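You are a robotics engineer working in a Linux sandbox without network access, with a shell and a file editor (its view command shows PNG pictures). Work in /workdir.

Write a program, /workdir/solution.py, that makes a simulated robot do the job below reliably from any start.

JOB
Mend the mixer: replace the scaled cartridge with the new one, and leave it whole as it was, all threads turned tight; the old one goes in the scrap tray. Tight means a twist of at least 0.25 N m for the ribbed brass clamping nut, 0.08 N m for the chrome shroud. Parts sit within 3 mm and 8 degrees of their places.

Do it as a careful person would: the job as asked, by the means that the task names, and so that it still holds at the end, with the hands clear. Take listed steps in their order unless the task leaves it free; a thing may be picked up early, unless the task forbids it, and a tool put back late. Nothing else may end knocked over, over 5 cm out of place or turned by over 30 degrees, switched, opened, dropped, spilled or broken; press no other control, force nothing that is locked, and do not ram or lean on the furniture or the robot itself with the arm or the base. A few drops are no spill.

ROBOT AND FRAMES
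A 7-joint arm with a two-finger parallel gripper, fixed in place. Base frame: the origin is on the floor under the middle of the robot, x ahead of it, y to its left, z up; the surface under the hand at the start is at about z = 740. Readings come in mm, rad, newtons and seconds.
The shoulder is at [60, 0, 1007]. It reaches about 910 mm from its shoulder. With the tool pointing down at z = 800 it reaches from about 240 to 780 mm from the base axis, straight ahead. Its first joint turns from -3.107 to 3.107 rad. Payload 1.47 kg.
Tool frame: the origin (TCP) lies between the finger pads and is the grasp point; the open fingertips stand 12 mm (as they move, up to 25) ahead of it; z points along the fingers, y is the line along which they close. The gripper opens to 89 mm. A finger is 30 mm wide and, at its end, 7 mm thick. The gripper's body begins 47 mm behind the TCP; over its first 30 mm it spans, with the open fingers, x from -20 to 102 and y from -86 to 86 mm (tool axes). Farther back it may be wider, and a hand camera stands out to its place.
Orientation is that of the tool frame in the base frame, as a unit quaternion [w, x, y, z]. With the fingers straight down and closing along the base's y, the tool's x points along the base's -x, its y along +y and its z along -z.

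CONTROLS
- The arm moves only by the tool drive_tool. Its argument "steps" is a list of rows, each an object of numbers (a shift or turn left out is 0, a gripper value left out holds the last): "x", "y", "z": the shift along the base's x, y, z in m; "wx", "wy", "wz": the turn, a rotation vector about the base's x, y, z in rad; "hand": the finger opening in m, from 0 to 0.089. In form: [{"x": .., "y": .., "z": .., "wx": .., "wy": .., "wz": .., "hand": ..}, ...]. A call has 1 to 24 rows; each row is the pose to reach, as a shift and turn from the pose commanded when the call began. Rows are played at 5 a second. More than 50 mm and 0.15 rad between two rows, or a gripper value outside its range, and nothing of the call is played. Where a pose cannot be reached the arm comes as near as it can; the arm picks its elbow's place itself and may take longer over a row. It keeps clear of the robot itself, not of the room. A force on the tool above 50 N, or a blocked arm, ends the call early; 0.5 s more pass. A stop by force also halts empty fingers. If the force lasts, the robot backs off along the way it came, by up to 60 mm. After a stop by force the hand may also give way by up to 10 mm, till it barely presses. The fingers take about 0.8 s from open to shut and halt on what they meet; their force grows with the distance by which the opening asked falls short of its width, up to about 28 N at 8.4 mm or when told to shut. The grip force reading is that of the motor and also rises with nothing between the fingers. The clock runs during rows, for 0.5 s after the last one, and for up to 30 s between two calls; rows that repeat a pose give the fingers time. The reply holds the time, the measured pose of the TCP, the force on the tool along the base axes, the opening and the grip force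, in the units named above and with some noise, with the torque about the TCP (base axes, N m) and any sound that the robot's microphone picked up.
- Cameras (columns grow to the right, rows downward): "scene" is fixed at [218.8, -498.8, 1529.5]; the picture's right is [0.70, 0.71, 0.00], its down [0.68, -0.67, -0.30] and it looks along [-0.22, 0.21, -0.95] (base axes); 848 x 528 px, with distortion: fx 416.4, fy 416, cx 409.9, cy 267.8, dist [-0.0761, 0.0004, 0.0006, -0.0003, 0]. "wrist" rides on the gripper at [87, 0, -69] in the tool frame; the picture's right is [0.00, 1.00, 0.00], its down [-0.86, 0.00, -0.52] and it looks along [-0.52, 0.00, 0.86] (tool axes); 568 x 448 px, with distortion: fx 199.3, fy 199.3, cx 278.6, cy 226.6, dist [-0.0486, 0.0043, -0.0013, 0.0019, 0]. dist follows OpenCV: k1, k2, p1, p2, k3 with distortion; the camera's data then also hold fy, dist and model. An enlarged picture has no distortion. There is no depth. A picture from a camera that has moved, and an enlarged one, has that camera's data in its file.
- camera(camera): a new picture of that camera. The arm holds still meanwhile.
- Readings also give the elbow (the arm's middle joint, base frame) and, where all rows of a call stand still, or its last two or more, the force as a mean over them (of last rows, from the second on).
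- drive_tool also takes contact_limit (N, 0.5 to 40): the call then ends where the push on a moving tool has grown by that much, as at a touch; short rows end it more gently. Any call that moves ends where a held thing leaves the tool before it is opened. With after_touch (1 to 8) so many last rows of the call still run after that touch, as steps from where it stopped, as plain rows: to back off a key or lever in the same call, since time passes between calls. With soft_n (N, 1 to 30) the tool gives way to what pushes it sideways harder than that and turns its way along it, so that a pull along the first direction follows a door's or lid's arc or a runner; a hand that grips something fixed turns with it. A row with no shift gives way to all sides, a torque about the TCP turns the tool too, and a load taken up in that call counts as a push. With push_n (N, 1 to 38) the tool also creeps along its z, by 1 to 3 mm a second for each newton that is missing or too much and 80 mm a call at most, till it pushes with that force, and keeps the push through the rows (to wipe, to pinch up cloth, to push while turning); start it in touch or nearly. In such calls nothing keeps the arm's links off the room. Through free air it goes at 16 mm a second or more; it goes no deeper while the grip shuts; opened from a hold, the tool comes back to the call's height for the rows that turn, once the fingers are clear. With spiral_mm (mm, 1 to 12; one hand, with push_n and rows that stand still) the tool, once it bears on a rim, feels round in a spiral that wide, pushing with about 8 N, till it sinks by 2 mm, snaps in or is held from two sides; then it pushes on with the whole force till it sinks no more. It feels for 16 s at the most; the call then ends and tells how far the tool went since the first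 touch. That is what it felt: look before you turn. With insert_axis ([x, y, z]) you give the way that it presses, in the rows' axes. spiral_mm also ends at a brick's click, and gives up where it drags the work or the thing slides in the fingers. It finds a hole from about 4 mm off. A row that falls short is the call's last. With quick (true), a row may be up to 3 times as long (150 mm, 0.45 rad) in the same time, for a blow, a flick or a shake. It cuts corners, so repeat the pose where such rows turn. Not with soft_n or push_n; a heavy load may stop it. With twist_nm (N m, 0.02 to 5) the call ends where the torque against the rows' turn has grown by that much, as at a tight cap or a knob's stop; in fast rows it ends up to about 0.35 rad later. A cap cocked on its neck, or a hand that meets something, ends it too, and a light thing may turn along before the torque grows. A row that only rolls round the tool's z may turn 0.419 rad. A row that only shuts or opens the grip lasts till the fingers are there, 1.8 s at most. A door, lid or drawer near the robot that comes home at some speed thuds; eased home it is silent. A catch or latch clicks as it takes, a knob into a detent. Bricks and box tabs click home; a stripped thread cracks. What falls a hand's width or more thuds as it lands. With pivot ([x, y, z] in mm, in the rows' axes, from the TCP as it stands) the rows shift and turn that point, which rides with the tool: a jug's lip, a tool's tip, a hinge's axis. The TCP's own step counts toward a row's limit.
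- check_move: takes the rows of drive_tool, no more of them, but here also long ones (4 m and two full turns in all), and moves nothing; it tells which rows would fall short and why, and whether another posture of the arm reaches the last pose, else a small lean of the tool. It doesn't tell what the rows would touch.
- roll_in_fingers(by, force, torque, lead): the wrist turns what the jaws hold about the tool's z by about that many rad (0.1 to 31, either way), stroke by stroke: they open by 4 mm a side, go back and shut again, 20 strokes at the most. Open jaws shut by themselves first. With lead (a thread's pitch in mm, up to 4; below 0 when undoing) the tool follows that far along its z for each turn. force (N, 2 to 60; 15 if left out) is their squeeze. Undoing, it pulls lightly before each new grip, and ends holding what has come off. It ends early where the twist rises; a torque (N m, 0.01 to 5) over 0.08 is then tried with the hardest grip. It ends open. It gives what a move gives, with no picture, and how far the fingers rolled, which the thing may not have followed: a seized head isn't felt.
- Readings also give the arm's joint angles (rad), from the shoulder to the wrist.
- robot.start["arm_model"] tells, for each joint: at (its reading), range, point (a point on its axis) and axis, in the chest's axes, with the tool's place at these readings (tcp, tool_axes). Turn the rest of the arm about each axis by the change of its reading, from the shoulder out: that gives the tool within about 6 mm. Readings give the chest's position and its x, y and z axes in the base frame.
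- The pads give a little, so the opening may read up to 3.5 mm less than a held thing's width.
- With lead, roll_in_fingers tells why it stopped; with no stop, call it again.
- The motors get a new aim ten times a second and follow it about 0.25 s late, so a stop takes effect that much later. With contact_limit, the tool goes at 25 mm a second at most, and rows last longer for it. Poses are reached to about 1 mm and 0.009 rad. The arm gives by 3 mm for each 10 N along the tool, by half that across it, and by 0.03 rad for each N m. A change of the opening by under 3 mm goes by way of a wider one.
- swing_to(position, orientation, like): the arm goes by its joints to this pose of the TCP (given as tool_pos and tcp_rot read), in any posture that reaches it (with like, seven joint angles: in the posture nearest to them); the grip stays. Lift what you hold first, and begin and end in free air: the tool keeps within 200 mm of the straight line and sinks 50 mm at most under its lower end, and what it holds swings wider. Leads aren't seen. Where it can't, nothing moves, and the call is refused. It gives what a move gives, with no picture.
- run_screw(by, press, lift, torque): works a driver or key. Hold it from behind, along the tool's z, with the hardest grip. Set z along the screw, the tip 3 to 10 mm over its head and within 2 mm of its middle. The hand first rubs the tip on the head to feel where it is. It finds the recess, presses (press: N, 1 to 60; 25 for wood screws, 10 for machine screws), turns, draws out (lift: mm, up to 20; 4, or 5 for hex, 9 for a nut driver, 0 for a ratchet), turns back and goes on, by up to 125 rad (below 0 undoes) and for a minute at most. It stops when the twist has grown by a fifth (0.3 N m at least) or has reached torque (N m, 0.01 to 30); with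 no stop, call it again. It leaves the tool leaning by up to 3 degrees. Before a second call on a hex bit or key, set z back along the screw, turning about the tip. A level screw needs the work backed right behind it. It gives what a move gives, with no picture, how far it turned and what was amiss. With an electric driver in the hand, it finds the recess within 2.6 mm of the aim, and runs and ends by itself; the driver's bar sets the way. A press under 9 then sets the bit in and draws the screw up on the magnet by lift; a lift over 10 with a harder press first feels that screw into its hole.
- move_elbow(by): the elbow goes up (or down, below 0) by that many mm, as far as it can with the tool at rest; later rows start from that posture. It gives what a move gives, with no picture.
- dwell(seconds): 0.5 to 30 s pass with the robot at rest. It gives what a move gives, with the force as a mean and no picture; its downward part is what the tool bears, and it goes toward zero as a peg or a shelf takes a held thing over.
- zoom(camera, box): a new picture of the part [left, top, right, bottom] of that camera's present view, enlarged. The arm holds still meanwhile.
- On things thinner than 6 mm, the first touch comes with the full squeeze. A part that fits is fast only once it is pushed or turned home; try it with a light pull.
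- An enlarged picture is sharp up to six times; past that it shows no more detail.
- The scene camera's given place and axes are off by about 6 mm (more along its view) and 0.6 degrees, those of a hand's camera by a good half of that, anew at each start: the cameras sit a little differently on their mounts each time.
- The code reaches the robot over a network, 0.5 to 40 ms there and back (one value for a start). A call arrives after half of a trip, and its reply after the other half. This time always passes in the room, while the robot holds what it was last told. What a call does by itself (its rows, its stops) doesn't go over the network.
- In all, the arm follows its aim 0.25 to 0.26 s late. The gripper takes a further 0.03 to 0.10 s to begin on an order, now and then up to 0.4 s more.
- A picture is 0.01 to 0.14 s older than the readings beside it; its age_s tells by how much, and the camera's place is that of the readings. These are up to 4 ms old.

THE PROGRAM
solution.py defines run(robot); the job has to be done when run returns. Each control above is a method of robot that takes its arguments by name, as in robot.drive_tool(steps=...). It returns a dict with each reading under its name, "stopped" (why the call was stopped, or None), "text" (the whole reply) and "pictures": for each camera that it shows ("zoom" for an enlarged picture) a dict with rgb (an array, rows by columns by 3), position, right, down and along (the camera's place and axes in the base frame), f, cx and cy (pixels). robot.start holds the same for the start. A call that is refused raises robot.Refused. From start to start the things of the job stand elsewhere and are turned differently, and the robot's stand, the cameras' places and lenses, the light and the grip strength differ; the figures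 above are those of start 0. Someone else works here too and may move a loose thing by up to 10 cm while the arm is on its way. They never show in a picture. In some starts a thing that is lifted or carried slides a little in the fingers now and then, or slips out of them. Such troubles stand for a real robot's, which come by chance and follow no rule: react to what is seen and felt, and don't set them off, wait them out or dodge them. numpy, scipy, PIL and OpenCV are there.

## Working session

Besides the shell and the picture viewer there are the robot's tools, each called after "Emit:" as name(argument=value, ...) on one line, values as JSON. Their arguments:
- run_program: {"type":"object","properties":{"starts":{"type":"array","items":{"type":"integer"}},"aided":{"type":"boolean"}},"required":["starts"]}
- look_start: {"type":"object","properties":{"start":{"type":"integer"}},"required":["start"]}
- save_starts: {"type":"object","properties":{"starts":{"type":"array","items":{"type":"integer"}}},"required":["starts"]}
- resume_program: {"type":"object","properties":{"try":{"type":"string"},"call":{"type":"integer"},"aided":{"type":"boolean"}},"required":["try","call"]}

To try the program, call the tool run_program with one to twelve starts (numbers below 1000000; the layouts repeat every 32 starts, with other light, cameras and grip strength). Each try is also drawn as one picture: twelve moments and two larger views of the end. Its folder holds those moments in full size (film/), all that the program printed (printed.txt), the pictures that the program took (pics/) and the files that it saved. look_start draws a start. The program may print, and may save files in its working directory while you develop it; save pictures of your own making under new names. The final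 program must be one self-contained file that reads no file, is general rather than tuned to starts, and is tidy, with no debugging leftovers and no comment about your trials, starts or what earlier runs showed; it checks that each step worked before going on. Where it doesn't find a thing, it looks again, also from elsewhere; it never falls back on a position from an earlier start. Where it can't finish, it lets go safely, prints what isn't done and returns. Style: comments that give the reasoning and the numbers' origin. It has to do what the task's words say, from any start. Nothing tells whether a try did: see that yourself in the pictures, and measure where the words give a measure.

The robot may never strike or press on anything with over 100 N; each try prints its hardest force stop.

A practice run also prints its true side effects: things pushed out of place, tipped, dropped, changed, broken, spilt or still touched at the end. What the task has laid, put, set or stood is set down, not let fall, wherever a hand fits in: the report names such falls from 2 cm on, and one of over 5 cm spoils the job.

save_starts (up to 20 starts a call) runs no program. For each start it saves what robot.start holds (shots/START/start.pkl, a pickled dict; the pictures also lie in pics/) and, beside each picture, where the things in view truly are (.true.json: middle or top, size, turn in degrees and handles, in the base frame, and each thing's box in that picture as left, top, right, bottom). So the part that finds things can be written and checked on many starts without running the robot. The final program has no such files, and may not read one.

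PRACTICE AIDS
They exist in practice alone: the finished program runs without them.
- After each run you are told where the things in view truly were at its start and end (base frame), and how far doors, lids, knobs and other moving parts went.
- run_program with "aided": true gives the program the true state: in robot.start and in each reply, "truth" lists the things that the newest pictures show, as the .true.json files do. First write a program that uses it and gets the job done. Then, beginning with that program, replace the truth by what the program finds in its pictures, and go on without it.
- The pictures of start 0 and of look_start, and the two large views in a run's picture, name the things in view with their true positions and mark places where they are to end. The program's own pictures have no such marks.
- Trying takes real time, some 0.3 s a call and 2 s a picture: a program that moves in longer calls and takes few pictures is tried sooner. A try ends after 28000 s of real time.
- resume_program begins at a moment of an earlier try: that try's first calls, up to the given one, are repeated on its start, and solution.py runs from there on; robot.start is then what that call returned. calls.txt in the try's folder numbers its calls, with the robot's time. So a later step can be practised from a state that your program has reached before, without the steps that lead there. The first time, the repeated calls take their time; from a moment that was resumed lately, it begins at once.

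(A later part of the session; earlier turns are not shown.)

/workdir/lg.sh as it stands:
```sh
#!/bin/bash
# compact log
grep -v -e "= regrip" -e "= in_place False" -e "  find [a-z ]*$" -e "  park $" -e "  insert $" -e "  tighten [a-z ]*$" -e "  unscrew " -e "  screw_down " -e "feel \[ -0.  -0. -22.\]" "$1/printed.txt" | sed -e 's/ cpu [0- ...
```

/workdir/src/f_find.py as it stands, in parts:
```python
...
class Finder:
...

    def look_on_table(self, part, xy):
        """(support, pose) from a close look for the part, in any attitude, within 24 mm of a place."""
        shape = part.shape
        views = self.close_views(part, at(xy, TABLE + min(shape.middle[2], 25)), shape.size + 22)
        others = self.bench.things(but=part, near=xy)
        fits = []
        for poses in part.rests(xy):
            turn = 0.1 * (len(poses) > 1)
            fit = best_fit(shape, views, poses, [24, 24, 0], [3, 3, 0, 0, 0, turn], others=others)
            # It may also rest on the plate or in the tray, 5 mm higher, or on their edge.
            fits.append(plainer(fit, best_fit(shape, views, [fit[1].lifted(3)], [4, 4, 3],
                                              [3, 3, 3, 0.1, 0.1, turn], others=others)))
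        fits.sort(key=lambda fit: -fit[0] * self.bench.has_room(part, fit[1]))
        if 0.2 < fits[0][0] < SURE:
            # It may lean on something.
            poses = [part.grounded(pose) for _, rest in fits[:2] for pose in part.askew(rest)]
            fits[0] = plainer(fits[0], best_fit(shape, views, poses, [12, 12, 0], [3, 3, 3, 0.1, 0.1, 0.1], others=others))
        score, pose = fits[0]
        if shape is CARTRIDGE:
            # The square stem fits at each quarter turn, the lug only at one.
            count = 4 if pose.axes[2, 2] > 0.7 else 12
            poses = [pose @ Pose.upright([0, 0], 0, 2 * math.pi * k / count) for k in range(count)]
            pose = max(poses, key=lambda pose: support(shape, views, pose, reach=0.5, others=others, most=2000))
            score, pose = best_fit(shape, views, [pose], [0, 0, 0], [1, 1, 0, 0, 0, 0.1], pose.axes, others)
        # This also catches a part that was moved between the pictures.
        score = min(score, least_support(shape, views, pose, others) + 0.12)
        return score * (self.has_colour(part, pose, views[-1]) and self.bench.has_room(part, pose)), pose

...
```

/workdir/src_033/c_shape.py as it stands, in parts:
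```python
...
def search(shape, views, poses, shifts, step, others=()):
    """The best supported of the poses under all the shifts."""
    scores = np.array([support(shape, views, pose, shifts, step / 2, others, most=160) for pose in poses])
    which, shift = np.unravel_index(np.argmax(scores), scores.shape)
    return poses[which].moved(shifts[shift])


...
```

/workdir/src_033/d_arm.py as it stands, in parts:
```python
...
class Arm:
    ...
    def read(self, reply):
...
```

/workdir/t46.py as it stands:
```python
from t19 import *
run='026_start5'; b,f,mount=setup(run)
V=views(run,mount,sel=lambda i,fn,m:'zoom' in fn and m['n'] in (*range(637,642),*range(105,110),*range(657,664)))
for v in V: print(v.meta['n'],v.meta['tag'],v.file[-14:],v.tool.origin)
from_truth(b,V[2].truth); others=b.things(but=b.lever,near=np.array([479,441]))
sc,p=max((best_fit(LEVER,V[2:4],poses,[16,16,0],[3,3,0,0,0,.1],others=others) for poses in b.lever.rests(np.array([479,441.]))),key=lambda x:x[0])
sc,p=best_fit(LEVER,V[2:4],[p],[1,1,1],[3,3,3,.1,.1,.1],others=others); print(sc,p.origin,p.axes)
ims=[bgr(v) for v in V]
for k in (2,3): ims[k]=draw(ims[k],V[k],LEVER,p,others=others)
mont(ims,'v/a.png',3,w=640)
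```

```bash
cd /workdir; ./lg.sh runs/035_start13 175 | grep -v -e " turn " -e "feel \[0. 0. 8" -e swing -e "(dev)" -e "free_hand" -e "Tz:" -e find_tray -e "= in_place" -e "push_n': 15" -e tighten | awk '!/candidates \[\]/' | sed -n '4,200p' | cut -c1-135 | sed -e 's/look_on_//' -e 's/ttilt/tt/' | head -150
```

```text
 27.2 #17 take_off lever True
 49.0 #22 = pick op 43.1 tool [250.3 -615.3 900.8] tilt 0 roll -1.20
 51.6 #24 = look_in_hand 0.62 grip [-0.4 -0.2 24.9] [251. -615.4 911.9] yaw -0.4 tilt 0.0 | err [-0.4 -0.6 0.9] tt 3 dyaw -0.4
 57.3 #26 DROPPED lever [254.7 -526.2 937.]
 60.6 #28 take_off lever False
 71.9 #34 = candidates [array([336., -568.]), array([94., -654.])]
 107.5 #45 = table lever 0.47 [334.6 -576.1 768.9] yaw 82.0 tilt 164.4 | err [1.3 -1.5 6.6] tt 13 dyaw -2.0
 146.2 #52 = table lever 0.32 [77.7 -662.4 766.8] yaw 103.7 tilt 90.3 | err [-280.5 -95.7 8.3] tt 13 dyaw 19.7
 178.6 #61 = candidates [array([329., -574.]), array([475., -653.])]
 215.3 #75 = table lever 0.49 [334.5 -576.1 768.9] yaw 83.0 tilt 164.7 | err [1.4 -1.5 6.8] tt 13 dyaw -1.0
 257.6 #82 = table lever 0.06 [458.3 -612.5 761.8] yaw 150.9 tilt 90.0 | err [89.9 -69.8 3.2] tt 13 dyaw 66.9
 283.6 #89 = candidates [array([-41., -712.]), array([328., -562.])]
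 313.2 #95 = table lever 0.45 [-50.8 -684.4 761.8] yaw 97.1 tilt 90.0 | err [-406.2 -115.4 3.2] tt 13 dyaw 13.1
 349.2 #103 = candidates [array([336., -570.])]
 394.8 #118 = candidates [array([21., -709.]), array([317., -525.])]
 417.1 #124 = table lever 0.42 [25.6 -670.3 765.7] yaw -169.6 tilt 78.8 | err [-335.4 -147.8 6.3] tt 13 dyaw 106.4
 456.1 #134 = table lever 0.23 [325.7 -531.8 761.8] yaw -90.5 tilt 90.0 | err [5.5 -17.1 3.2] tt 13 dyaw -174.5
 456.1 #134 take_off shroud True
 493.7 #138 = pick op 53.0 tool [249.4 -615.2 860.7] tilt 0 roll 1.73
 525.6 #151 = look_in_hand 0.77 grip [-0.1 0. 38.3] [250.3 -615. 914.8] yaw -82.4 tilt 0.3 | err [0.4 0.1 0.1] tt 0
 532.6 #154 TEXT ['heard: thud, thud'] from [250.5 -497.3 950.8] at [250.5 -497.2 951.3]
 532.6 #154 DROPPED shroud [250.5 -497.2 951.3]
 535.9 #156 take_off shroud False
 629.3 #202 = candidates [array([22., -725.])]
 638.5 #206 = table shroud 0.13 [34.7 -753.5 767.] yaw -68.7 tilt 90.0 | err [-355.3 -773. 740.] tt 90
 638.5 #206 GAVE UP shroud the shroud was not found
 638.5 #206 take_off stop ring True
 651.4 #211 = pick op 32.7 tool [249.8 -614.8 888.9] tilt 0 roll 0.80
 654.4 #213 = look_in_hand 0.80 grip [-0. -0. 25.3] [249.6 -614.8 910.5] yaw 0.0 tilt 0.0 | err [-0.4 0.2 1.] tt 0
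 659.1 #215 DROPPED stop ring [251.4 -502.4 937.3]
 662.4 #217 take_off stop ring False
 673.9 #223 = candidates [array([275., -489.])]
 682.3 #227 = table stop ring 0.92 [272.6 -488.5 740.] yaw -29.5 tilt 0.0 | err [-0.4 0.5 0.5] tt 180
 682.3 #227 take_off clamping nut True
 695.4 #233 = pick op 46.7 tool [249.7 -615.5 861.5] tilt 0 roll 0.79
 749.1 #255 = look_in_hand 0.74 grip [0.5 0.1 26.6] [249.8 -614.6 916.] yaw -81.7 tilt 0.2 | err [-0.2 0.4 0.4] tt 0
 756.3 #258 DROPPED clamping nut [181.2 -510. 937.6]
 759.6 #260 take_off clamping nut False
 770.5 #266 = candidates [array([214., -415.])]
 784.6 #273 = table clamping nut 0.87 [214.1 -416.6 772.9] yaw -126.9 tilt 180.0 | err [0.1 -0.6 0.5] tt 180
 784.6 #273 take_off slip washer True
 796.4 #276 = pick op 33.9 tool [250.2 -615.1 880.1] tilt 0 roll -0.85
 799.7 #278 = look_in_hand 0.71 grip [-0.2 -0. 25.9] [249.6 -615.4 910.5] yaw 0.0 tilt 0.0 | err [-0.4 0.6 0.2] tt 0
 804.8 #280 DROPPED slip washer [231.9 -600.9 936.6]
 808.2 #282 take_off slip washer False
 830.5 #293 = mixer slip washer 0.83 [249.2 -614.2 869.4] yaw 2.7 tilt 33.8 | err [-0.1 0.6 0.6] tt 34
 844.6 #299 = pick op 33.7 tool [248.2 -614.3 894.7] tilt 0 roll -0.74
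 847.8 #301 = look_in_hand 0.75 grip [0.9 0.1 25.] [249.6 -615. 919.9] yaw 2.7 tilt 33.8 | err [-0.7 -0.2 0.1] tt 34
 853.1 #302 SLIP slip washer from [248.9 -614.5 944.9] at [377.2 -414.8 858.5] the part slipped out of the fingers
 853.1 #302 TEXT ['heard: thud'] from [248.9 -614.5 944.9] at [377.2 -414.8 858.5]
slip washer: the part slipped out of the fingers
 856.6 #304 take_off slip washer False
 872.3 #311 = candidates [array([365., -449.])]
 880.8 #315 = table slip washer 0.95 [363.8 -450. 740.] yaw -26.5 tilt 0.0 | err [-0.2 -0. 0.7] tt 180
 880.8 #315 scrap scaled cartridge True
 890.7 #319 = pick op 24.0 tool [250. -614.7 880.8] tilt 0 roll 0.62
 900.5 #323 DROPPED scaled cartridge [36.6 -595.4 962.]
 903.8 #325 scrap scaled cartridge False
 918.5 #332 = candidates [array([94., -606.])]
 939.7 #340 = table scaled cartridge 0.53 [95.9 -604.7 740.] yaw 86.6 tilt 0.0 | err [0. 0.8 -0.5] tt 0 dyaw -1.4
 971.0 #350 = table scaled cartridge 0.16 [0.2 -598.3 757.5] yaw -173.2 tilt 90.0 | err [-92.3 -29.6 -17.1] tt 0 dyaw 98.8
 995.6 #358 = candidates [array([94., -605.])]
1023.2 #369 = table scaled cartridge 0.61 [95.6 -604.9 740.] yaw 86.4 tilt 0.0 | err [-0.3 0.6 -0.5] tt 0 dyaw -1.6
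1054.5 #376 = pick op 23.9 tool [95.2 -605.5 800.4] tilt 0 roll -0.25
1061.2 #380 = look_in_hand 0.60 grip [-0.4 -0.2 58.9] [-8.6 -580.9 901.9] yaw 64.0 tilt 0.6 | err [-0.4 -0.5 1.4] tt 1 dyaw -0.0
1073.1 #385 = set_down [-18.1 -652.4 803.] tilt 0 J [-1.63, 0.76, -0.09, 1.27, 0.07, 1.11, -0.03]
1073.1 #385 scrap scaled cartridge False
1087.1 #391 = table scaled cartridge 0.68 [-15.9 -653.1 744.4] yaw 63.0 tilt 0.0 | err [-0.2 0.3 -0.1] tt 0 dyaw -0.0
1103.0 #394 put_on new cartridge True
1117.3 #400 = table new cartridge 0.72 [111.4 -645.5 740.] yaw -9.0 tilt 0.0 | err [-0.2 0.3 -0.5] tt 0 dyaw -0.0
1141.7 #407 = pick op 23.6 tool [110.8 -645.3 800.2] tilt 0 roll -0.50
1150.4 #410 DROPPED new cartridge [211.4 -626.3 948.7]
1153.7 #412 put_on new cartridge False
1164.8 #418 = candidates [array([137., -628.])]
1184.5 #426 = table new cartridge 0.76 [170.9 -630.8 757.4] yaw -90.1 tilt 90.0 | err [0.4 -1.7 -1.7] tt 90 dyaw -89.1
1214.8 #431 = pick op 34.4 tool [125.9 -630.3 774.8] tilt 15 roll 1.29
1219.3 #433 = look_in_hand 0.77 grip [-39. 0.3 27.8] [170.8 -630.9 846.9] yaw -90.0 tilt 90.0 | err [0.3 -1.8 -1.3] tt 90 dyaw -89.0
1239.0 #440 = set_down [128.2 -490.7 791.] tilt 63 J [-1.48, 0.46, 0.06, 2.81, 0.03, -1.23, -0.03]
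1239.0 #440 put_on new cartridge False
1255.9 #447 = table new cartridge 0.77 [130.4 -500.2 740.] yaw 140.4 tilt 0.0 | err [0.2 -0.3 -0.5] tt 0 dyaw -0.6
1274.2 #450 = pick op 23.4 tool [130.3 -499.6 801.1] tilt 0 roll 1.50
1281.6 #453 = look_in_hand 0.66 grip [-0. 0.1 64.9] [249.4 -614.9 906.5] yaw 92.7 tilt 0.3 | err [0.4 0.4 0.] tt 0 dyaw 0.7
1296.1 #462 feel [-0. -0. -8.] -> True went [-0.1 0.8 -5.5] F [0.5 0. -0.8]
1303.6 #463 rest {'push_n': 10, 'spiral_mm': 3} went [-0.6 3.2 -18.7] F [0.4 1.6 5.4] stopped in row 3: it sank and bears again, or is 
1304.7 #464 = insert [251. -616.3 820.3] yaw 89.6 tilt 2.3 | err [0.5 0.5 -0.3] tt 1 dyaw -0.4
1307.8 #466 put_on new cartridge False
1319.7 #472 = mixer new cartridge 0.74 [250.6 -615.1 820.] yaw 89.8 tilt 0.0 | err [0.6 0.4 -0.5] tt 0 dyaw -0.2
1319.7 #472 put_on slip washer True
1333.3 #477 = table slip washer 0.95 [364.3 -450.1 740.] yaw -26.5 tilt 0.0 | err [0.3 -0.1 0.7] tt 180
1347.1 #483 = pick op 34.1 tool [363.4 -450.2 765.7] tilt 0 roll 0.70
1356.5 #487 = look_in_hand 0.72 grip [-0.3 -0. 25.6] [248.2 -615.2 911.3] yaw 0.2 tilt 0.1 | err [0.2 -0.2 0.] tt 180
1369.7 #495 feel [-0. -0. -19.5] -> True went [0.6 -0.7 -15.5] F [-0.6 0.7 0.3]
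1369.7 #495 = insert [250.9 -615.4 854.] yaw 0.2 tilt 0.1 | err [-0.1 0.6 -0.3] tt 180
1372.4 #497 put_on slip washer False
1379.7 #501 = mixer slip washer 0.88 [250.6 -615.5 853.9] yaw 0.0 tilt 0.0 | err [-0.4 0.5 0.6] tt 180
1379.7 #501 put_on clamping nut True
1387.0 #505 = table clamping nut 0.81 [214. -416.2 772.9] yaw -126.9 tilt 180.0 | err [0. -0.2 0.5] tt 180
1405.7 #510 = pick op 47.9 tool [216. -406.9 775.8] tilt 25 roll -1.34
1410.2 #512 = look_in_hand 0.81 grip [-7.4 -0.1 5.9] [214.2 -415.7 860.5] yaw -126.9 tilt 180.0 | err [0.2 0.3 1.1] tt 180
1432.5 #520 = set_down [456.4 -372.5 773.6] tilt 63 J [-0.75, 0.5, -0.01, 2.66, -0.0, -1.12, 0.0]
1432.5 #520 put_on clamping nut False
1442.7 #525 = table clamping nut 0.54 [479.6 -398.4 763.9] yaw -42.0 tilt 90.0 | err [-0.6 0.6 -0.1] tt 90
1460.0 #531 = candidates [array([468., -388.])]
1468.6 #535 = table clamping nut 0.57 [480.5 -398. 763.9] yaw -42.2 tilt 90.0 | err [0.3 1.1 -0.1] tt 90
1483.3 #540 = pick op 47.5 tool [470.5 -388.8 778.7] tilt 25 roll 0.03
1487.9 #542 = look_in_hand 0.34 grip [12.3 -0.4 11.4] [476.2 -392.6 851.4] yaw 138.0 tilt 106.1 | err [-4.6 5. -5.1] tt 90
1505.1 #549 = set_down [457.5 -373.8 771.2] tilt 49 J [-0.6, 0.28, -0.18, 2.64, -0.08, -0.63, 0.1]
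1505.1 #549 put_on clamping nut False
1514.8 #554 = table clamping nut 0.88 [463.8 -381.3 740.] yaw 137.1 tilt 0.0 | err [-0.2 -0.3 0.4] tt 0
1527.1 #558 = pick op 47.6 tool [464.3 -381.1 771.3] tilt 0 roll -0.62
1538.8 #562 = look_in_hand 0.80 grip [-0.3 0.1 30.9] [249.8 -617.5 911.6] yaw 0.1 tilt 0.1 | err [-0.2 0.5 0.1] tt 0
1553.7 #571 feel [-0. -0. -13.6] -> True went [0.4 -0.2 -4.4] F [0.3 0.4 -0.1]
1553.7 #571 = insert [250. -614.9 835.2] yaw 0.1 tilt 0.1 | err [0. 0.1 0.7] tt 0
1627.5 #603 put_on clamping nut False
1634.6 #607 = mixer clamping nut 0.90 [250. -614.9 830.3] yaw 0.0 tilt 0.0 | err [-0. 0.1 0.7] tt 0
1634.6 #607 put_on stop ring True
1644.0 #612 = table stop ring 0.86 [272.5 -488.9 740.] yaw -29.5 tilt 0.0 | err [-0.5 0.1 0.5] tt 180
1660.0 #617 = pick op 33.3 tool [273.1 -488.8 765.9] tilt 0 roll 2.02
1668.6 #621 = look_in_hand 0.78 grip [0.5 -0. 25.1] [249.5 -614.6 913.2] yaw -0.3 tilt 0.0 | err [-0.5 -0.6 0.7] tt 180
1682.7 #630 feel [-0. -0. -10.3] -> True went [0.3 -0.1 -5.6] F [-0.8 -1.7 0.5]
1682.7 #630 = insert [250.5 -614.5 863.7] yaw -0.3 tilt 0.0 | err [0.5 -0.5 1.2] tt 180
1685.6 #632 put_on stop ring False
1692.2 #636 = mixer stop ring 0.77 [250.5 -614.1 862.7] yaw 0.0 tilt 0.0 | err [0.5 -0.1 0.2] tt 180
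1692.2 #636 put_on shroud True
1790.3 #683 GAVE UP shroud the shroud was not found
1790.3 #683 put_on lever True
1809.6 #693 = table lever 0.33 [324.5 -593.4 761.7] yaw -175.8 tilt 90.0 | err [-40.9 -36.5 3.1] tt 13 dyaw 100.2
1849.6 #699 = candidates [array([334., -571.])]
1875.6 #707 = table lever 0.34 [324.9 -593.7 761.7] yaw -176.1 tilt 90.0 | err [-40.4 -36.6 3.1] tt 13 dyaw 99.9
1924.7 #719 = candidates [array([337., -573.]), array([475., -651.])]
1955.7 #729 = table lever 0.33 [334.1 -570.1 769.3] yaw -90.9 tilt 180.0 | err [-2.4 -55.7 -0.7] tt 13 dyaw -174.9
1994.7 #736 = table lever 0.07 [447.3 -632.3 769.3] yaw 173.2 tilt 180.0 | err [82.9 -85.9 -0.7] tt 13 dyaw 89.2
2020.0 #742 = candidates [array([-32., -691.]), array([333., -569.])]
2049.8 #749 = table lever 0.00 [-56.9 -681.7 761.2] yaw 10.7 tilt 80.1 | err [-361.8 -148.9 9.7] tt 13 dyaw -73.3
2088.0 #756 = candidates [array([291., -817.]), array([336., -570.])]
2120.1 #764 = table lever 0.31 [304.1 -832.1 761.7] yaw -102.6 tilt 90.0 | err [-53.7 -313.2 3.1] tt 13 dyaw 173.4
2166.9 #777 = candidates [array([25., -685.]), array([359., -535.])]
2191.4 #783 = table lever 0.00 [13.7 -675.4 762.5] yaw -174.0 tilt 77.1 | err [-349.3 -151. 7.8] tt 13 dyaw 102.0
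2227.2 #791 = table lever 0.70 [332.1 -575. 744.8] yaw 83.8 tilt 12.8 | err [0.9 -1.1 0.5] tt 13 dyaw -0.2
2267.6 #801 = pick op 44.2 tool [334.9 -557.4 775.] tilt 40 roll 1.53
2272.2 #803 = look_in_hand 0.61 grip [-5.8 1.1 34.9] [331.9 -575.8 832.2] yaw 84.2 tilt 13.0 | err [-0.5 -0.8 -0.] tt 13 dyaw 0.2
2290.7 #811 = set_down [245.3 -454.6 775.6] tilt 28 J [-1.12, 0.07, -0.05, 2.57, 0.04, 0.01, -0.03]
2290.7 #811 put_on lever False
2306.6 #818 = table lever 0.66 [250.7 -465.9 740.] yaw 112.9 tilt 0.0 | err [-0.5 -0.6 0.] tt 0 dyaw 1.9
2333.4 #822 = pick op 43.3 tool [250. -463.8 767.5] tilt 5 roll -0.04
2344.3 #826 = look_in_hand 0.56 grip [-0.2 -0.4 27.6] [250.2 -615.2 910.7] yaw -0.9 tilt 0.2 | err [-0.1 -0.6 0.6] tt 0 dyaw 0.1
2359.2 #836 feel [-0. -0. -16.6] -> True went [0.6 -0.1 -11.3] F [-0.3 1.1 0.4]
2360.3 #837 = insert [250.2 -615.6 876.2] yaw -0.4 tilt 0.6 | err [-0.2 -0.6 0.2] tt 0 dyaw -0.4
2363.2 #839 put_on lever False
2374.2 #845 = mixer lever 0.68 [250.1 -615. 875.4] yaw -2.0 tilt 1.3 | err [0.1 -1. -0.3] tt 3 dyaw -2.0
```

```bash
cd /workdir; ./lg.sh runs/035_start2 175 | grep -v -e " turn " -e "feel \[0. 0. 8" -e swing -e "(dev)" -e "free_hand" -e "Tz:" -e find_tray -e "= in_place" -e "push_n': 15" -e tighten -e " put_on .* False" -e "take_off .* False"| awk '!/candidates \[\]/' | sed -n '4,200p' | cut -c1-125 | sed -e 's/look_on_//' -e 's/ttilt/tt/' | grep -v -e "= insert" -e look_in_hand | head -130
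```

```text
 25.8 #17 take_off lever True
 52.7 #20 = pick op 43.6 tool [349.2 -514.8 901.1] tilt 0 roll -1.01
 61.1 #24 DROPPED lever [352.1 -381.1 936.6]
 75.7 #32 = candidates [array([340., -442.])]
 99.6 #40 = table lever 0.67 [340.4 -443.2 740.] yaw 36.7 tilt 0.0 | err [0.4 -1.1 0.] tt 0 dyaw -1.3
 99.6 #40 take_off shroud True
 129.5 #43 = pick op 53.2 tool [349.8 -515.1 860.4] tilt 0 roll -1.73
 164.4 #58 DROPPED shroud [282.1 -431.1 950.4]
 178.4 #66 = candidates [array([147., -258.])]
 190.8 #72 = table shroud 0.72 [146.3 -255.4 794.7] yaw -113.8 tilt 180.0 | err [0.3 -0.4 0.4] tt 180
 190.8 #72 take_off stop ring True
 204.1 #76 = pick op 32.7 tool [350.2 -515.5 889.] tilt 0 roll -0.68
 212.8 #80 DROPPED stop ring [249.8 -427. 936.6]
 227.5 #88 = candidates [array([292., -437.])]
 238.0 #93 = table stop ring 0.92 [292.3 -436.6 740.] yaw 43.0 tilt 0.0 | err [-0.7 0.4 0.5] tt 0
 238.0 #93 take_off clamping nut True
 251.9 #99 = pick op 46.5 tool [350. -515. 861.3] tilt 0 roll -1.11
 307.8 #122 DROPPED clamping nut [201.3 -433.4 938.9]
 322.2 #130 = candidates [array([579., -235.])]
 332.1 #134 = table clamping nut 0.59 [591.5 -246.7 763.9] yaw -59.4 tilt 90.0 | err [-0.9 0.4 -0.1] tt 90
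 332.1 #134 take_off slip washer True
 350.9 #142 = pick op 33.2 tool [349.8 -515.4 880.1] tilt 0 roll -0.50
 358.9 #146 DROPPED slip washer [325.8 -522.5 937.4]
 383.6 #158 = mixer slip washer 0.87 [348.5 -514.8 869.3] yaw -1.0 tilt 35.1 | err [-0. 0.1 0.5] tt 35
 395.9 #161 = pick op 33.5 tool [348. -515. 894.7] tilt 0 roll -0.76
 414.5 #169 = set_down [480.8 -354.2 769.] tilt 34 J [-0.73, 1.0, 0.06, 0.84, -0.04, 1.89, 0.03]
 414.5 #169 scrap scaled cartridge True
 425.6 #175 = pick op 23.7 tool [350.4 -515.2 880.5] tilt 0 roll -0.03
 435.3 #178 DROPPED scaled cartridge [54.7 -466.4 960.4]
 438.5 #180 scrap scaled cartridge False
 454.6 #188 = candidates [array([127., -393.])]
 476.0 #198 = table scaled cartridge 0.68 [129.5 -426.7 757.4] yaw -179.8 tilt 90.0 | err [0.3 -0.2 -3.1] tt 90 dy
 497.9 #205 = pick op 34.4 tool [129.5 -390.9 774.3] tilt 15 roll 0.09
 517.5 #214 = set_down [60.1 -533.1 778.3] tilt 1 J [-1.39, 0.36, -0.2, 1.92, 0.11, 0.89, 0.45]
 517.5 #214 scrap scaled cartridge False
 530.5 #220 = table scaled cartridge 0.74 [37.8 -573. 760.9] yaw 147.6 tilt 89.8 | err [-0.7 -0.2 -3.5] tt 90 dyaw
 545.4 #222 put_on new cartridge True
 560.4 #228 = table new cartridge 0.77 [274.2 -604.3 740.] yaw -91.0 tilt 0.0 | err [0.2 0.2 -0.5] tt 0 dyaw 0.0
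 579.1 #231 = pick op 24.0 tool [273.9 -604.2 800.6] tilt 0 roll 1.67
 587.0 #234 DROPPED new cartridge [291. -587.2 905.6]
 601.9 #242 = candidates [array([249., -545.])]
 622.0 #251 = table new cartridge 0.65 [267.9 -575.1 757.5] yaw 34.5 tilt 90.0 | err [0.8 0.2 -3.] tt 90 dyaw 90.5
 651.7 #256 = pick op 34.4 tool [239. -533.8 771.9] tilt 35 roll -1.01
 674.2 #265 TEXT ['out of reach, approached as far as the arm can: row 5 (row 5: the arm is stretched; short by 5.0 mm and 0.
 675.8 #266 = set_down [-95.1 -438.8 790.9] tilt 55 J [-1.86, 1.1, -0.12, 0.81, 0.08, 2.2, -0.05]
 691.9 #273 = table new cartridge 0.75 [-90.1 -426. 740.] yaw -132.9 tilt 0.0 | err [-0.1 -0.1 -0.5] tt 0 dyaw 1.1
 707.5 #277 = pick op 23.9 tool [-89.9 -425.9 800.] tilt 0 roll 2.05
 734.0 #288 feel [-0. -0. -20.7] -> True went [0.9 -0.3 -14.4] F [-0.3 0.6 0.]
 751.6 #298 = mixer new cartridge 0.73 [350.4 -515.3 820.] yaw 90.9 tilt 0.0 | err [0.4 0.2 -0.5] tt 0 dyaw -0.1
 751.6 #298 put_on slip washer True
 764.4 #302 = table slip washer 0.97 [472.1 -346.3 740.] yaw -28.7 tilt 0.0 | err [0.1 -0.3 0.7] tt 0
 774.0 #305 = pick op 34.6 tool [472.4 -346.1 765.8] tilt 0 roll -0.62
 795.1 #316 feel [-0. -0. -18.8] -> True went [0.1 -0.6 -15.] F [-0.2 0.2 0.4]
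 804.6 #322 = mixer slip washer 0.85 [349.8 -515.6 853.9] yaw -0.1 tilt 0.0 | err [-0.2 0.4 0.6] tt 0
 804.6 #322 put_on clamping nut True
 813.1 #326 = table clamping nut 0.59 [591.6 -247. 763.9] yaw -58.8 tilt 90.0 | err [-1. 0.1 -0.1] tt 90
 830.3 #332 = pick op 47.3 tool [577.1 -223.4 779.1] tilt 25 roll -1.79
 860.6 #345 = set_down [478.6 -335.5 769.1] tilt 63 J [-0.71, 0.5, 0.04, 2.68, 0.01, -1.15, -0.02]
 870.7 #350 = table clamping nut 0.80 [490.7 -344.5 772.9] yaw 141.1 tilt 180.0 | err [0.7 0.5 0.5] tt 180
 885.8 #353 = pick op 47.0 tool [498.3 -350.9 776.2] tilt 25 roll -0.03
 907.7 #362 = set_down [534.2 -314.7 774.1] tilt 63 J [-0.64, 0.52, 0.05, 2.58, 0.01, -1.06, -0.03]
 917.8 #367 = table clamping nut 0.57 [560.2 -338.1 763.9] yaw -31.7 tilt 90.0 | err [-0.8 -0.5 -0.1] tt 90
 931.7 #370 = pick op 47.3 tool [547.9 -330.2 779.1] tilt 25 roll -0.06
clamping nut: the clamping nut is not seen in the fingers
 956.9 #381 = set_down [537.5 -316.5 763.9] tilt 63 J [-0.69, 0.53, 0.12, 2.56, 0.04, -1.05, -0.07]
 968.2 #387 = table clamping nut 0.88 [549.4 -323.1 740.] yaw 146.4 tilt 0.0 | err [0.4 -0.1 0.5] tt 0
 980.7 #391 = pick op 46.7 tool [549.4 -323.2 771.5] tilt 0 roll 0.39
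1004.3 #402 feel [-0. -0. -13.2] -> True went [0.2 0.4 -4.4] F [-0.4 0.4 1.]
1078.0 #432 = mixer clamping nut 0.88 [350.1 -515. 830.] yaw -0.1 tilt 0.0 | err [0.1 0. 0.4] tt 0
1078.0 #432 put_on stop ring True
1085.2 #436 = table stop ring 0.93 [285.9 -437.5 740.] yaw 43.0 tilt 0.0 | err [-0.1 0.5 0.5] tt 0
stop ring: the fingers do not hold the stop ring
1117.8 #449 = table stop ring 0.92 [302.3 -443.9 740.] yaw 43.0 tilt 0.0 | err [0.3 0.1 0.5] tt 0
stop ring: the fingers do not hold the stop ring
1147.5 #460 = table stop ring 0.88 [311.3 -451. 740.] yaw 43.0 tilt 0.0 | err [0.3 -0. 0.5] tt 0
1155.9 #462 feel [0.6 0.2 -84.9] -> True went [1.6 0.2 -63.1] F [-0.6 -0.4 0.1]
stop ring: the fingers met something on their way to the stop ring
1166.3 #468 = table stop ring 0.92 [311.3 -451. 740.] yaw 43.0 tilt 0.0 | err [0.3 -0. 0.5] tt 0
1175.2 #470 feel [-0.8 0.4 -86.8] -> True went [-1.6 0.1 -77.6] F [-0.4 0.6 1.8]
stop ring: the fingers met something on their way to the stop ring
1186.4 #476 = table stop ring 0.92 [311.3 -451. 740.] yaw 43.0 tilt 0.0 | err [0.3 -0. 0.5] tt 0
1196.6 #479 feel [0.2 0.1 -87.1] -> True went [1.7 0.3 -65.] F [0.4 0.3 0.8]
stop ring: the fingers met something on their way to the stop ring
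1209.4 #486 = table stop ring 0.90 [311.5 -451.2 740.] yaw 43.0 tilt 0.0 | err [0.5 -0.2 0.5] tt 0
1221.0 #489 feel [-0.8 0.7 -87.] -> True went [-1.2 0.2 -84.3] F [-1. 1. 4.6]
stop ring: the fingers met something on their way to the stop ring
1234.6 #496 = table stop ring 0.92 [311.6 -451.1 740.] yaw 43.0 tilt 0.0 | err [0.6 -0.1 0.5] tt 0
1249.7 #499 feel [0. -0.3 -85.5] -> True went [-0.3 -1. -60.9] F [0. 0. 0.]
stop ring: the fingers met something on their way to the stop ring
1254.1 #501 feel SHORT [0. 0. 59.5] went [3.5 -1.3 59.1] | clock: 1254.1 / tool_pos: [300.3, -462.5, 853.3] / tcp_rot: [-0.13
1262.5 #505 = table stop ring 0.92 [311.3 -450.9 740.] yaw 43.0 tilt 0.0 | err [0.3 0.1 0.5] tt 0
1271.6 #507 feel [-0.1 -0. -86.] -> True went [0.2 0.1 -17.6] F [-1. 0.6 1.4]
stop ring: the fingers met something on their way to the stop ring
1274.5 #509 feel SHORT [0. 0. 17.1] went [0.5 -4.6 18.] | clock: 1274.5 / tool_pos: [326.4, -447.4, 854.9] / tcp_rot: [-0.34,
1282.9 #513 = table stop ring 0.89 [311.2 -451.3 740.] yaw 43.0 tilt 0.0 | err [0.2 -0.3 0.5] tt 0
1295.8 #518 feel [-1.1 1.1 -87.2] -> True went [0.5 -0.5 -0.5] F [0. -0.3 2.6]
stop ring: the fingers met something on their way to the stop ring
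1306.5 #523 = table stop ring 0.91 [311.6 -451. 740.] yaw 43.0 tilt 0.0 | err [0.6 -0. 0.5] tt 0
1314.7 #525 feel [-0.2 0.6 -84.8] -> True went [0.9 1.2 -63.3] F [-1.1 0.2 1.5]
stop ring: the fingers met something on their way to the stop ring
1325.2 #531 = table stop ring 0.91 [311.4 -450.9 740.] yaw 43.0 tilt 0.0 | err [0.4 0.1 0.5] tt 0
1334.9 #533 feel [-0.7 1.1 -85.7] -> True went [-0.8 1.2 -76.4] F [-1.4 0. 1.]
stop ring: the fingers met something on their way to the stop ring
1345.7 #539 = table stop ring 0.89 [311.5 -451.4 740.] yaw 43.0 tilt 0.0 | err [0.5 -0.4 0.5] tt 0
1359.3 #543 feel [-0.1 -0.2 -86.3] -> True went [0.6 -1.2 -64.2] F [-0.1 -0.2 0.8]
stop ring: the fingers met something on their way to the stop ring
1373.0 #550 = table stop ring 0.92 [311.7 -451.2 740.] yaw 43.0 tilt 0.0 | err [0.7 -0.2 0.5] tt 0
stop ring: the fingers do not hold the stop ring
1395.9 #559 feel SHORT [0. 0. 85.] went [2.6 2. 76.8] | clock: 1395.9 / tool_pos: [296.1, -443.7, 848.9] / tcp_rot: [0.048, 0
1404.3 #564 = table stop ring 0.92 [318.7 -452.2 740.] yaw 43.0 tilt 0.0 | err [-0.3 -0.2 0.5] tt 0
1417.9 #568 feel [0.3 0.4 -86.3] -> True went [0.6 0.2 -64.4] F [-1.4 0.9 2.8]
stop ring: the fingers met something on their way to the stop ring
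1422.6 #570 GAVE UP stop ring it did not work in fourteen goes
1422.6 #570 put_on shroud True
1430.7 #575 = table shroud 0.73 [146.3 -255.3 794.7] yaw -113.8 tilt 180.0 | err [0.3 -0.3 0.4] tt 180
1448.5 #580 = pick op 53.6 tool [152.5 -248. 775.2] tilt 25 roll -0.94
1473.4 #589 = set_down [543.9 -301.1 776.] tilt 63 J [-0.38, 0.54, -0.2, 2.57, -0.04, -1.06, 0.12]
1483.5 #594 = table shroud 0.59 [525.9 -289.9 767.] yaw 148.3 tilt 90.0 | err [-0.8 -0.3 -0.] tt 90
1497.5 #597 = pick op 53.8 tool [557.7 -309.2 780.5] tilt 25 roll 0.04
1520.2 #607 = set_down [479.7 -336.8 778.6] tilt 63 J [-0.62, 0.5, -0.06, 2.67, -0.01, -1.13, 0.03]
1530.3 #612 = table shroud 0.77 [490.5 -345.6 740.] yaw 141.3 tilt 0.0 | err [0.5 -0.6 0.4] tt 0
1542.3 #616 = pick op 53.5 tool [490.1 -345.5 780.8] tilt 0 roll -0.70
1571.3 #630 feel [-0. -0. -41.9] -> True went [-0.1 0.2 -35.4] F [0.6 1. 0.7]
1617.7 #652 = mixer shroud 0.67 [349.9 -515.2 819.8] yaw -0.1 tilt 0.0 | err [-0.1 -0.2 0.2] tt 0
1617.7 #652 put_on lever True
1634.4 #660 = table lever 0.65 [357.1 -446.7 740.] yaw 49.7 tilt 0.0 | err [-0.4 0.1 0.] tt 0 dyaw 1.7
1671.7 #664 feel [-0.1 -1.3 -84.1] -> True went [0.7 -2.8 -77.1] F [-1.4 0.9 1.8]
lever: the fingers met something on their way to the lever
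1691.0 #674 = table lever 0.61 [357.5 -446.7 740.] yaw 49.8 tilt 0.0 | err [-0. 0.2 0.] tt 0 dyaw 1.8
lever: the arm was stopped: stopped in row 3: the force on the tool passed its limit at 52 N (the readings are from after the
```

```bash
cd /workdir; cat > t53.py <<'EOF'
import re,glob,numpy as np
n=0
for f in sorted(glob.glob('runs/0[23]*/printed.txt')):
    s=open(f).read(); m=re.search(r'survey mixer \[([^\]]*)\]',s)
    if not m: continue
    n+=1; mx=np.array(m.group(1).split(),float); L=s.splitlines()
    for i,l in enumerate(L):
        k=re.search(r'SLIP (.*) from \[([^\]]*)\] at \[([^\]]*)\]',l)
        if k:
            a,b=[np.array(k.group(j).split(),float) for j in (2,3)]
            land=''
            for l2 in L[i:i+120]:
                q=re.search(r'look_on_(\w+) '+k.group(1)+r' ([\d.]+) \[([^\]]*)\].*ttilt (\d+)',l2)
                if q and float(q.group(2))>0.5: p=np.array(q.group(3).split(),float); land=f'{q.group(1)} d={np.linalg.norm(p[:2]-mx):.0f} tilt {q.group(4)}'; break
            print(f[5:16],f'{k.group(1):17s} from d={np.linalg.norm(a[:2]-mx):.0f} z={a[2]:.0f} at d={np.linalg.norm(b[:2]-mx):.0f} z={b[2]:.0f} ->',land)
print(n)
EOF
python3 t53.py; grep -l "slipped out of the fingers$" runs/0[23]*/printed.txt | wc -l
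```

```text
028_start12 scaled cartridge  from d=1 z=972 at d=244 z=963 -> table d=154 tilt 0
028_start12 None              from d=1 z=869 at d=1 z=869 -> 
028_start13 stop ring         from d=220 z=935 at d=218 z=854 -> table d=220 tilt 0
028_start13 lever             from d=147 z=937 at d=4 z=935 -> table d=171 tilt 176
028_start13 lever             from d=167 z=779 at d=149 z=852 -> table d=159 tilt 176
028_start13 lever             from d=149 z=766 at d=149 z=846 -> table d=154 tilt 0
032_start15 clamping nut      from d=252 z=771 at d=251 z=832 -> table d=267 tilt 0
032_start17 lever             from d=1 z=937 at d=151 z=936 -> table d=137 tilt 0
033_start15 clamping nut      from d=1 z=949 at d=197 z=951 -> table d=103 tilt 172
033_start25 lever             from d=150 z=766 at d=149 z=818 -> table d=146 tilt 0
033_start27 slip washer       from d=246 z=938 at d=43 z=935 -> mixer d=0 tilt 90
034_start30 new cartridge     from d=219 z=889 at d=83 z=941 -> table d=166 tilt 0
035_start13 slip washer       from d=1 z=945 at d=237 z=858 -> table d=200 tilt 180
45
12
```

```bash
cd /workdir; wc -l lay.py lay2.py pl.py t44.py t45.py t46.py; cat t44.py; head -30 t45.py; ls shots | wc -l; ls shots/3 shots/3/pics
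```

```text
  27 lay.py
  24 lay2.py
  19 pl.py
  61 t44.py
  18 t45.py
  10 t46.py
 159 total
# collect view sets (views,pose,others,kind) per part from stored aided runs
from t19 import *
import pickle
def groups(V):
    out=[]
    for v in V:
        n=3 if 'cartridge' in v.meta['tag'] else 2
        if out and out[-1][-1].meta['tag']==v.meta['tag'] and len(out[-1])<n and v.meta['n']-out[-1][-1].meta['n']<6: out[-1].append(v)
        else: out.append([v])
    return out
def collect(name,runs):
    S=[]
    for run in runs:
        b,f,mount=setup(run); part=next(p for p in b.parts if p.name==name)
        V=views(run,mount,sel=lambda i,fn,m:'zoom' in fn and m['tag'] in ('look_on_table '+name,'look_on_mixer '+name,'find '+name))
        seen=[]
        for g in groups(V):
            t=g[-1].truth.get(NAMES[name]); c=np.array(t['centre'],float)
            if len(g)<2 or length(g[-1].tool.xy-c[:2])>45 or any(length(c-s)<2 for s in seen): continue
            seen.append(c); from_truth(b,g[-1].truth); others=b.things(but=part,near=c[:2])
            if c[2]>815:
                k=0.1*(part.key is not None); s=b.seat(part); slack=[1,1,2,0,0.05*(part.shape is LEVER),k]
                sc,p=best_fit(part.shape,g,[s.moved(STILL,UP*j*k/3) for j in range(-3,4)],[1,1,3],slack,s.axes,others); ax=s.axes; kind='mixer'
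            else:
                fits=[]
                for poses in part.rests(c[:2]+(28.6*unit(math.radians(t['yaw'])) if name=='lever' and t['tilt']==0 else 0)):
                    slack=[3,3,0,0,0,0.1*(len(poses)>1)]; fits.append((*best_fit(part.shape,g,poses,[16,16,0],slack,others=others),slack))
                sc,p,slack=max(fits,key=lambda x:x[0]); ax=np.eye(3); kind='table%d'%round(math.degrees(math.acos(np.clip(p.axes[2,2],-1,1))))
            print(run,kind,round(sc,2),c,t.get('tilt'))
            if sc<0.5: continue
            S.append(dict(views=g,pose=p,others=others,kind=kind,slack=slack,axes=ax,run=run))
    return S
def fitshape(make,x,S,steps=(.5,.25,.12),floor=None):
    x=np.array(x,float)
    kinds={s['kind'] for s in S}; w={k:1/sum(s['kind']==k for s in S)**0.5 for k in kinds}
    def score(x):
        sh=make(x); return sum(w[s['kind']]*support(sh,s['views'],floor(sh,s) if floor else s['pose'],others=s['others'],most=1000)[0] for s in S)/sum(w[s['kind']] for s in S)
    for st in steps:
        best=score(x)
        for _ in range(3):
            imp=False
            for k in range(len(x)):
                for d in (st,-st):
                    while True:
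                        y=x.copy(); y[k]+=d; v=score(y)
                        if v>best+1e-4: best,x,imp=v,y,True
                        else: break
            if not imp: break
        sh=make(x)
        for s in S: s['pose']=refine(sh,s['views'],floor(sh,s) if floor else s['pose'],s['slack'],s['axes'],s['others'])
        print(st,x.round(2).tolist(),round(score(x),3),flush=True)
    for s in S: print(s['run'],s['kind'],support(sh,s['views'],s['pose'],others=s['others']).round(2),s['pose'].origin)
    return x
def ground(sh,s):
    p=s['pose']
    return p if s['kind']=='mixer' else p.lifted(740-p.place(sh.fixed[:,:3])[:,2].min())
RUNS=['023_start10','025_start4','025_start7','025_start10','025_start23','026_start5']
if __name__=='__main__':
    S=collect('shroud',RUNS)
    def sh(x): return Shape([(x[0],0),(x[1],0),(x[2],x[3]),(x[4],x[5]),(x[6],x[5]),(x[6],x[7]),(x[8],x[7]),(x[0],x[9])])
    fitshape(sh,[24.7,26.9,25.9,50.8,21.1,54.7,12.9,51.5,21,45.5],S,floor=ground)
from t44 import *
w=sys.argv[1]
if w=='shroud':
    S=collect('shroud',RUNS)
    def sh(x): return Shape([(x[0],0),(x[1],0),(x[2],x[3]),(x[4],x[5]),(x[6],x[5]),(x[6],x[7]),(x[8],x[7]),(23.5,x[9])])
    fitshape(sh,[24.8,26.9,25.4,51,21,54.7,13,52.3,21.2,42.3],S,(.25,.12),floor=ground)
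if w=='lever':
    S=collect('lever',RUNS)
    def sh(x): return Shape([(0,0),(x[0],0),(x[1],x[2]),(0,x[2]+.1)],chains=[mirrored([(18,x[3],x[4]),(x[5],x[6],x[7]),(x[8],x[9],x[7]+.5),(x[10],3,x[7]+.7)])])
    fitshape(sh,[21.8,20.4,24.9,12.2,24.7,72.8,9,28.6,77,7.2,78.8],S,floor=ground)
if w=='nut':
    S=collect('clamping nut',RUNS)
    def sh(x): return Shape([(21,0),(x[0],0),(x[1],x[2]),(x[3],x[4]),(x[5],x[6]),(21,29)])
    fitshape(sh,[23.6,23.35,32.8,12.75,33.1,12.85,29.3],S,floor=ground)
if w=='cart':
    S=collect('new cartridge',RUNS)
    def sh(x): return Shape([(0,0),(x[0],0),(x[0],x[1]),(x[2],x[1]),(x[2],x[3]),(0,x[3]+.3)],boxes=[[(-x[4],-x[4],54),(x[4],x[4],x[5])],[(17,-x[6],x[7]),(x[8],x[6],x[9])]])
    fitshape(sh,[17.5,33.7,11.85,53.6,4.5,70.5,3.75,11,20.4,22],S,(.25,.12),floor=ground)
32
shots/3:
pics
start.pkl

shots/3/pics:
000_scene.json
000_scene.png
000_scene.true.json
000_wrist.json
000_wrist.png
000_wrist.true.json
```

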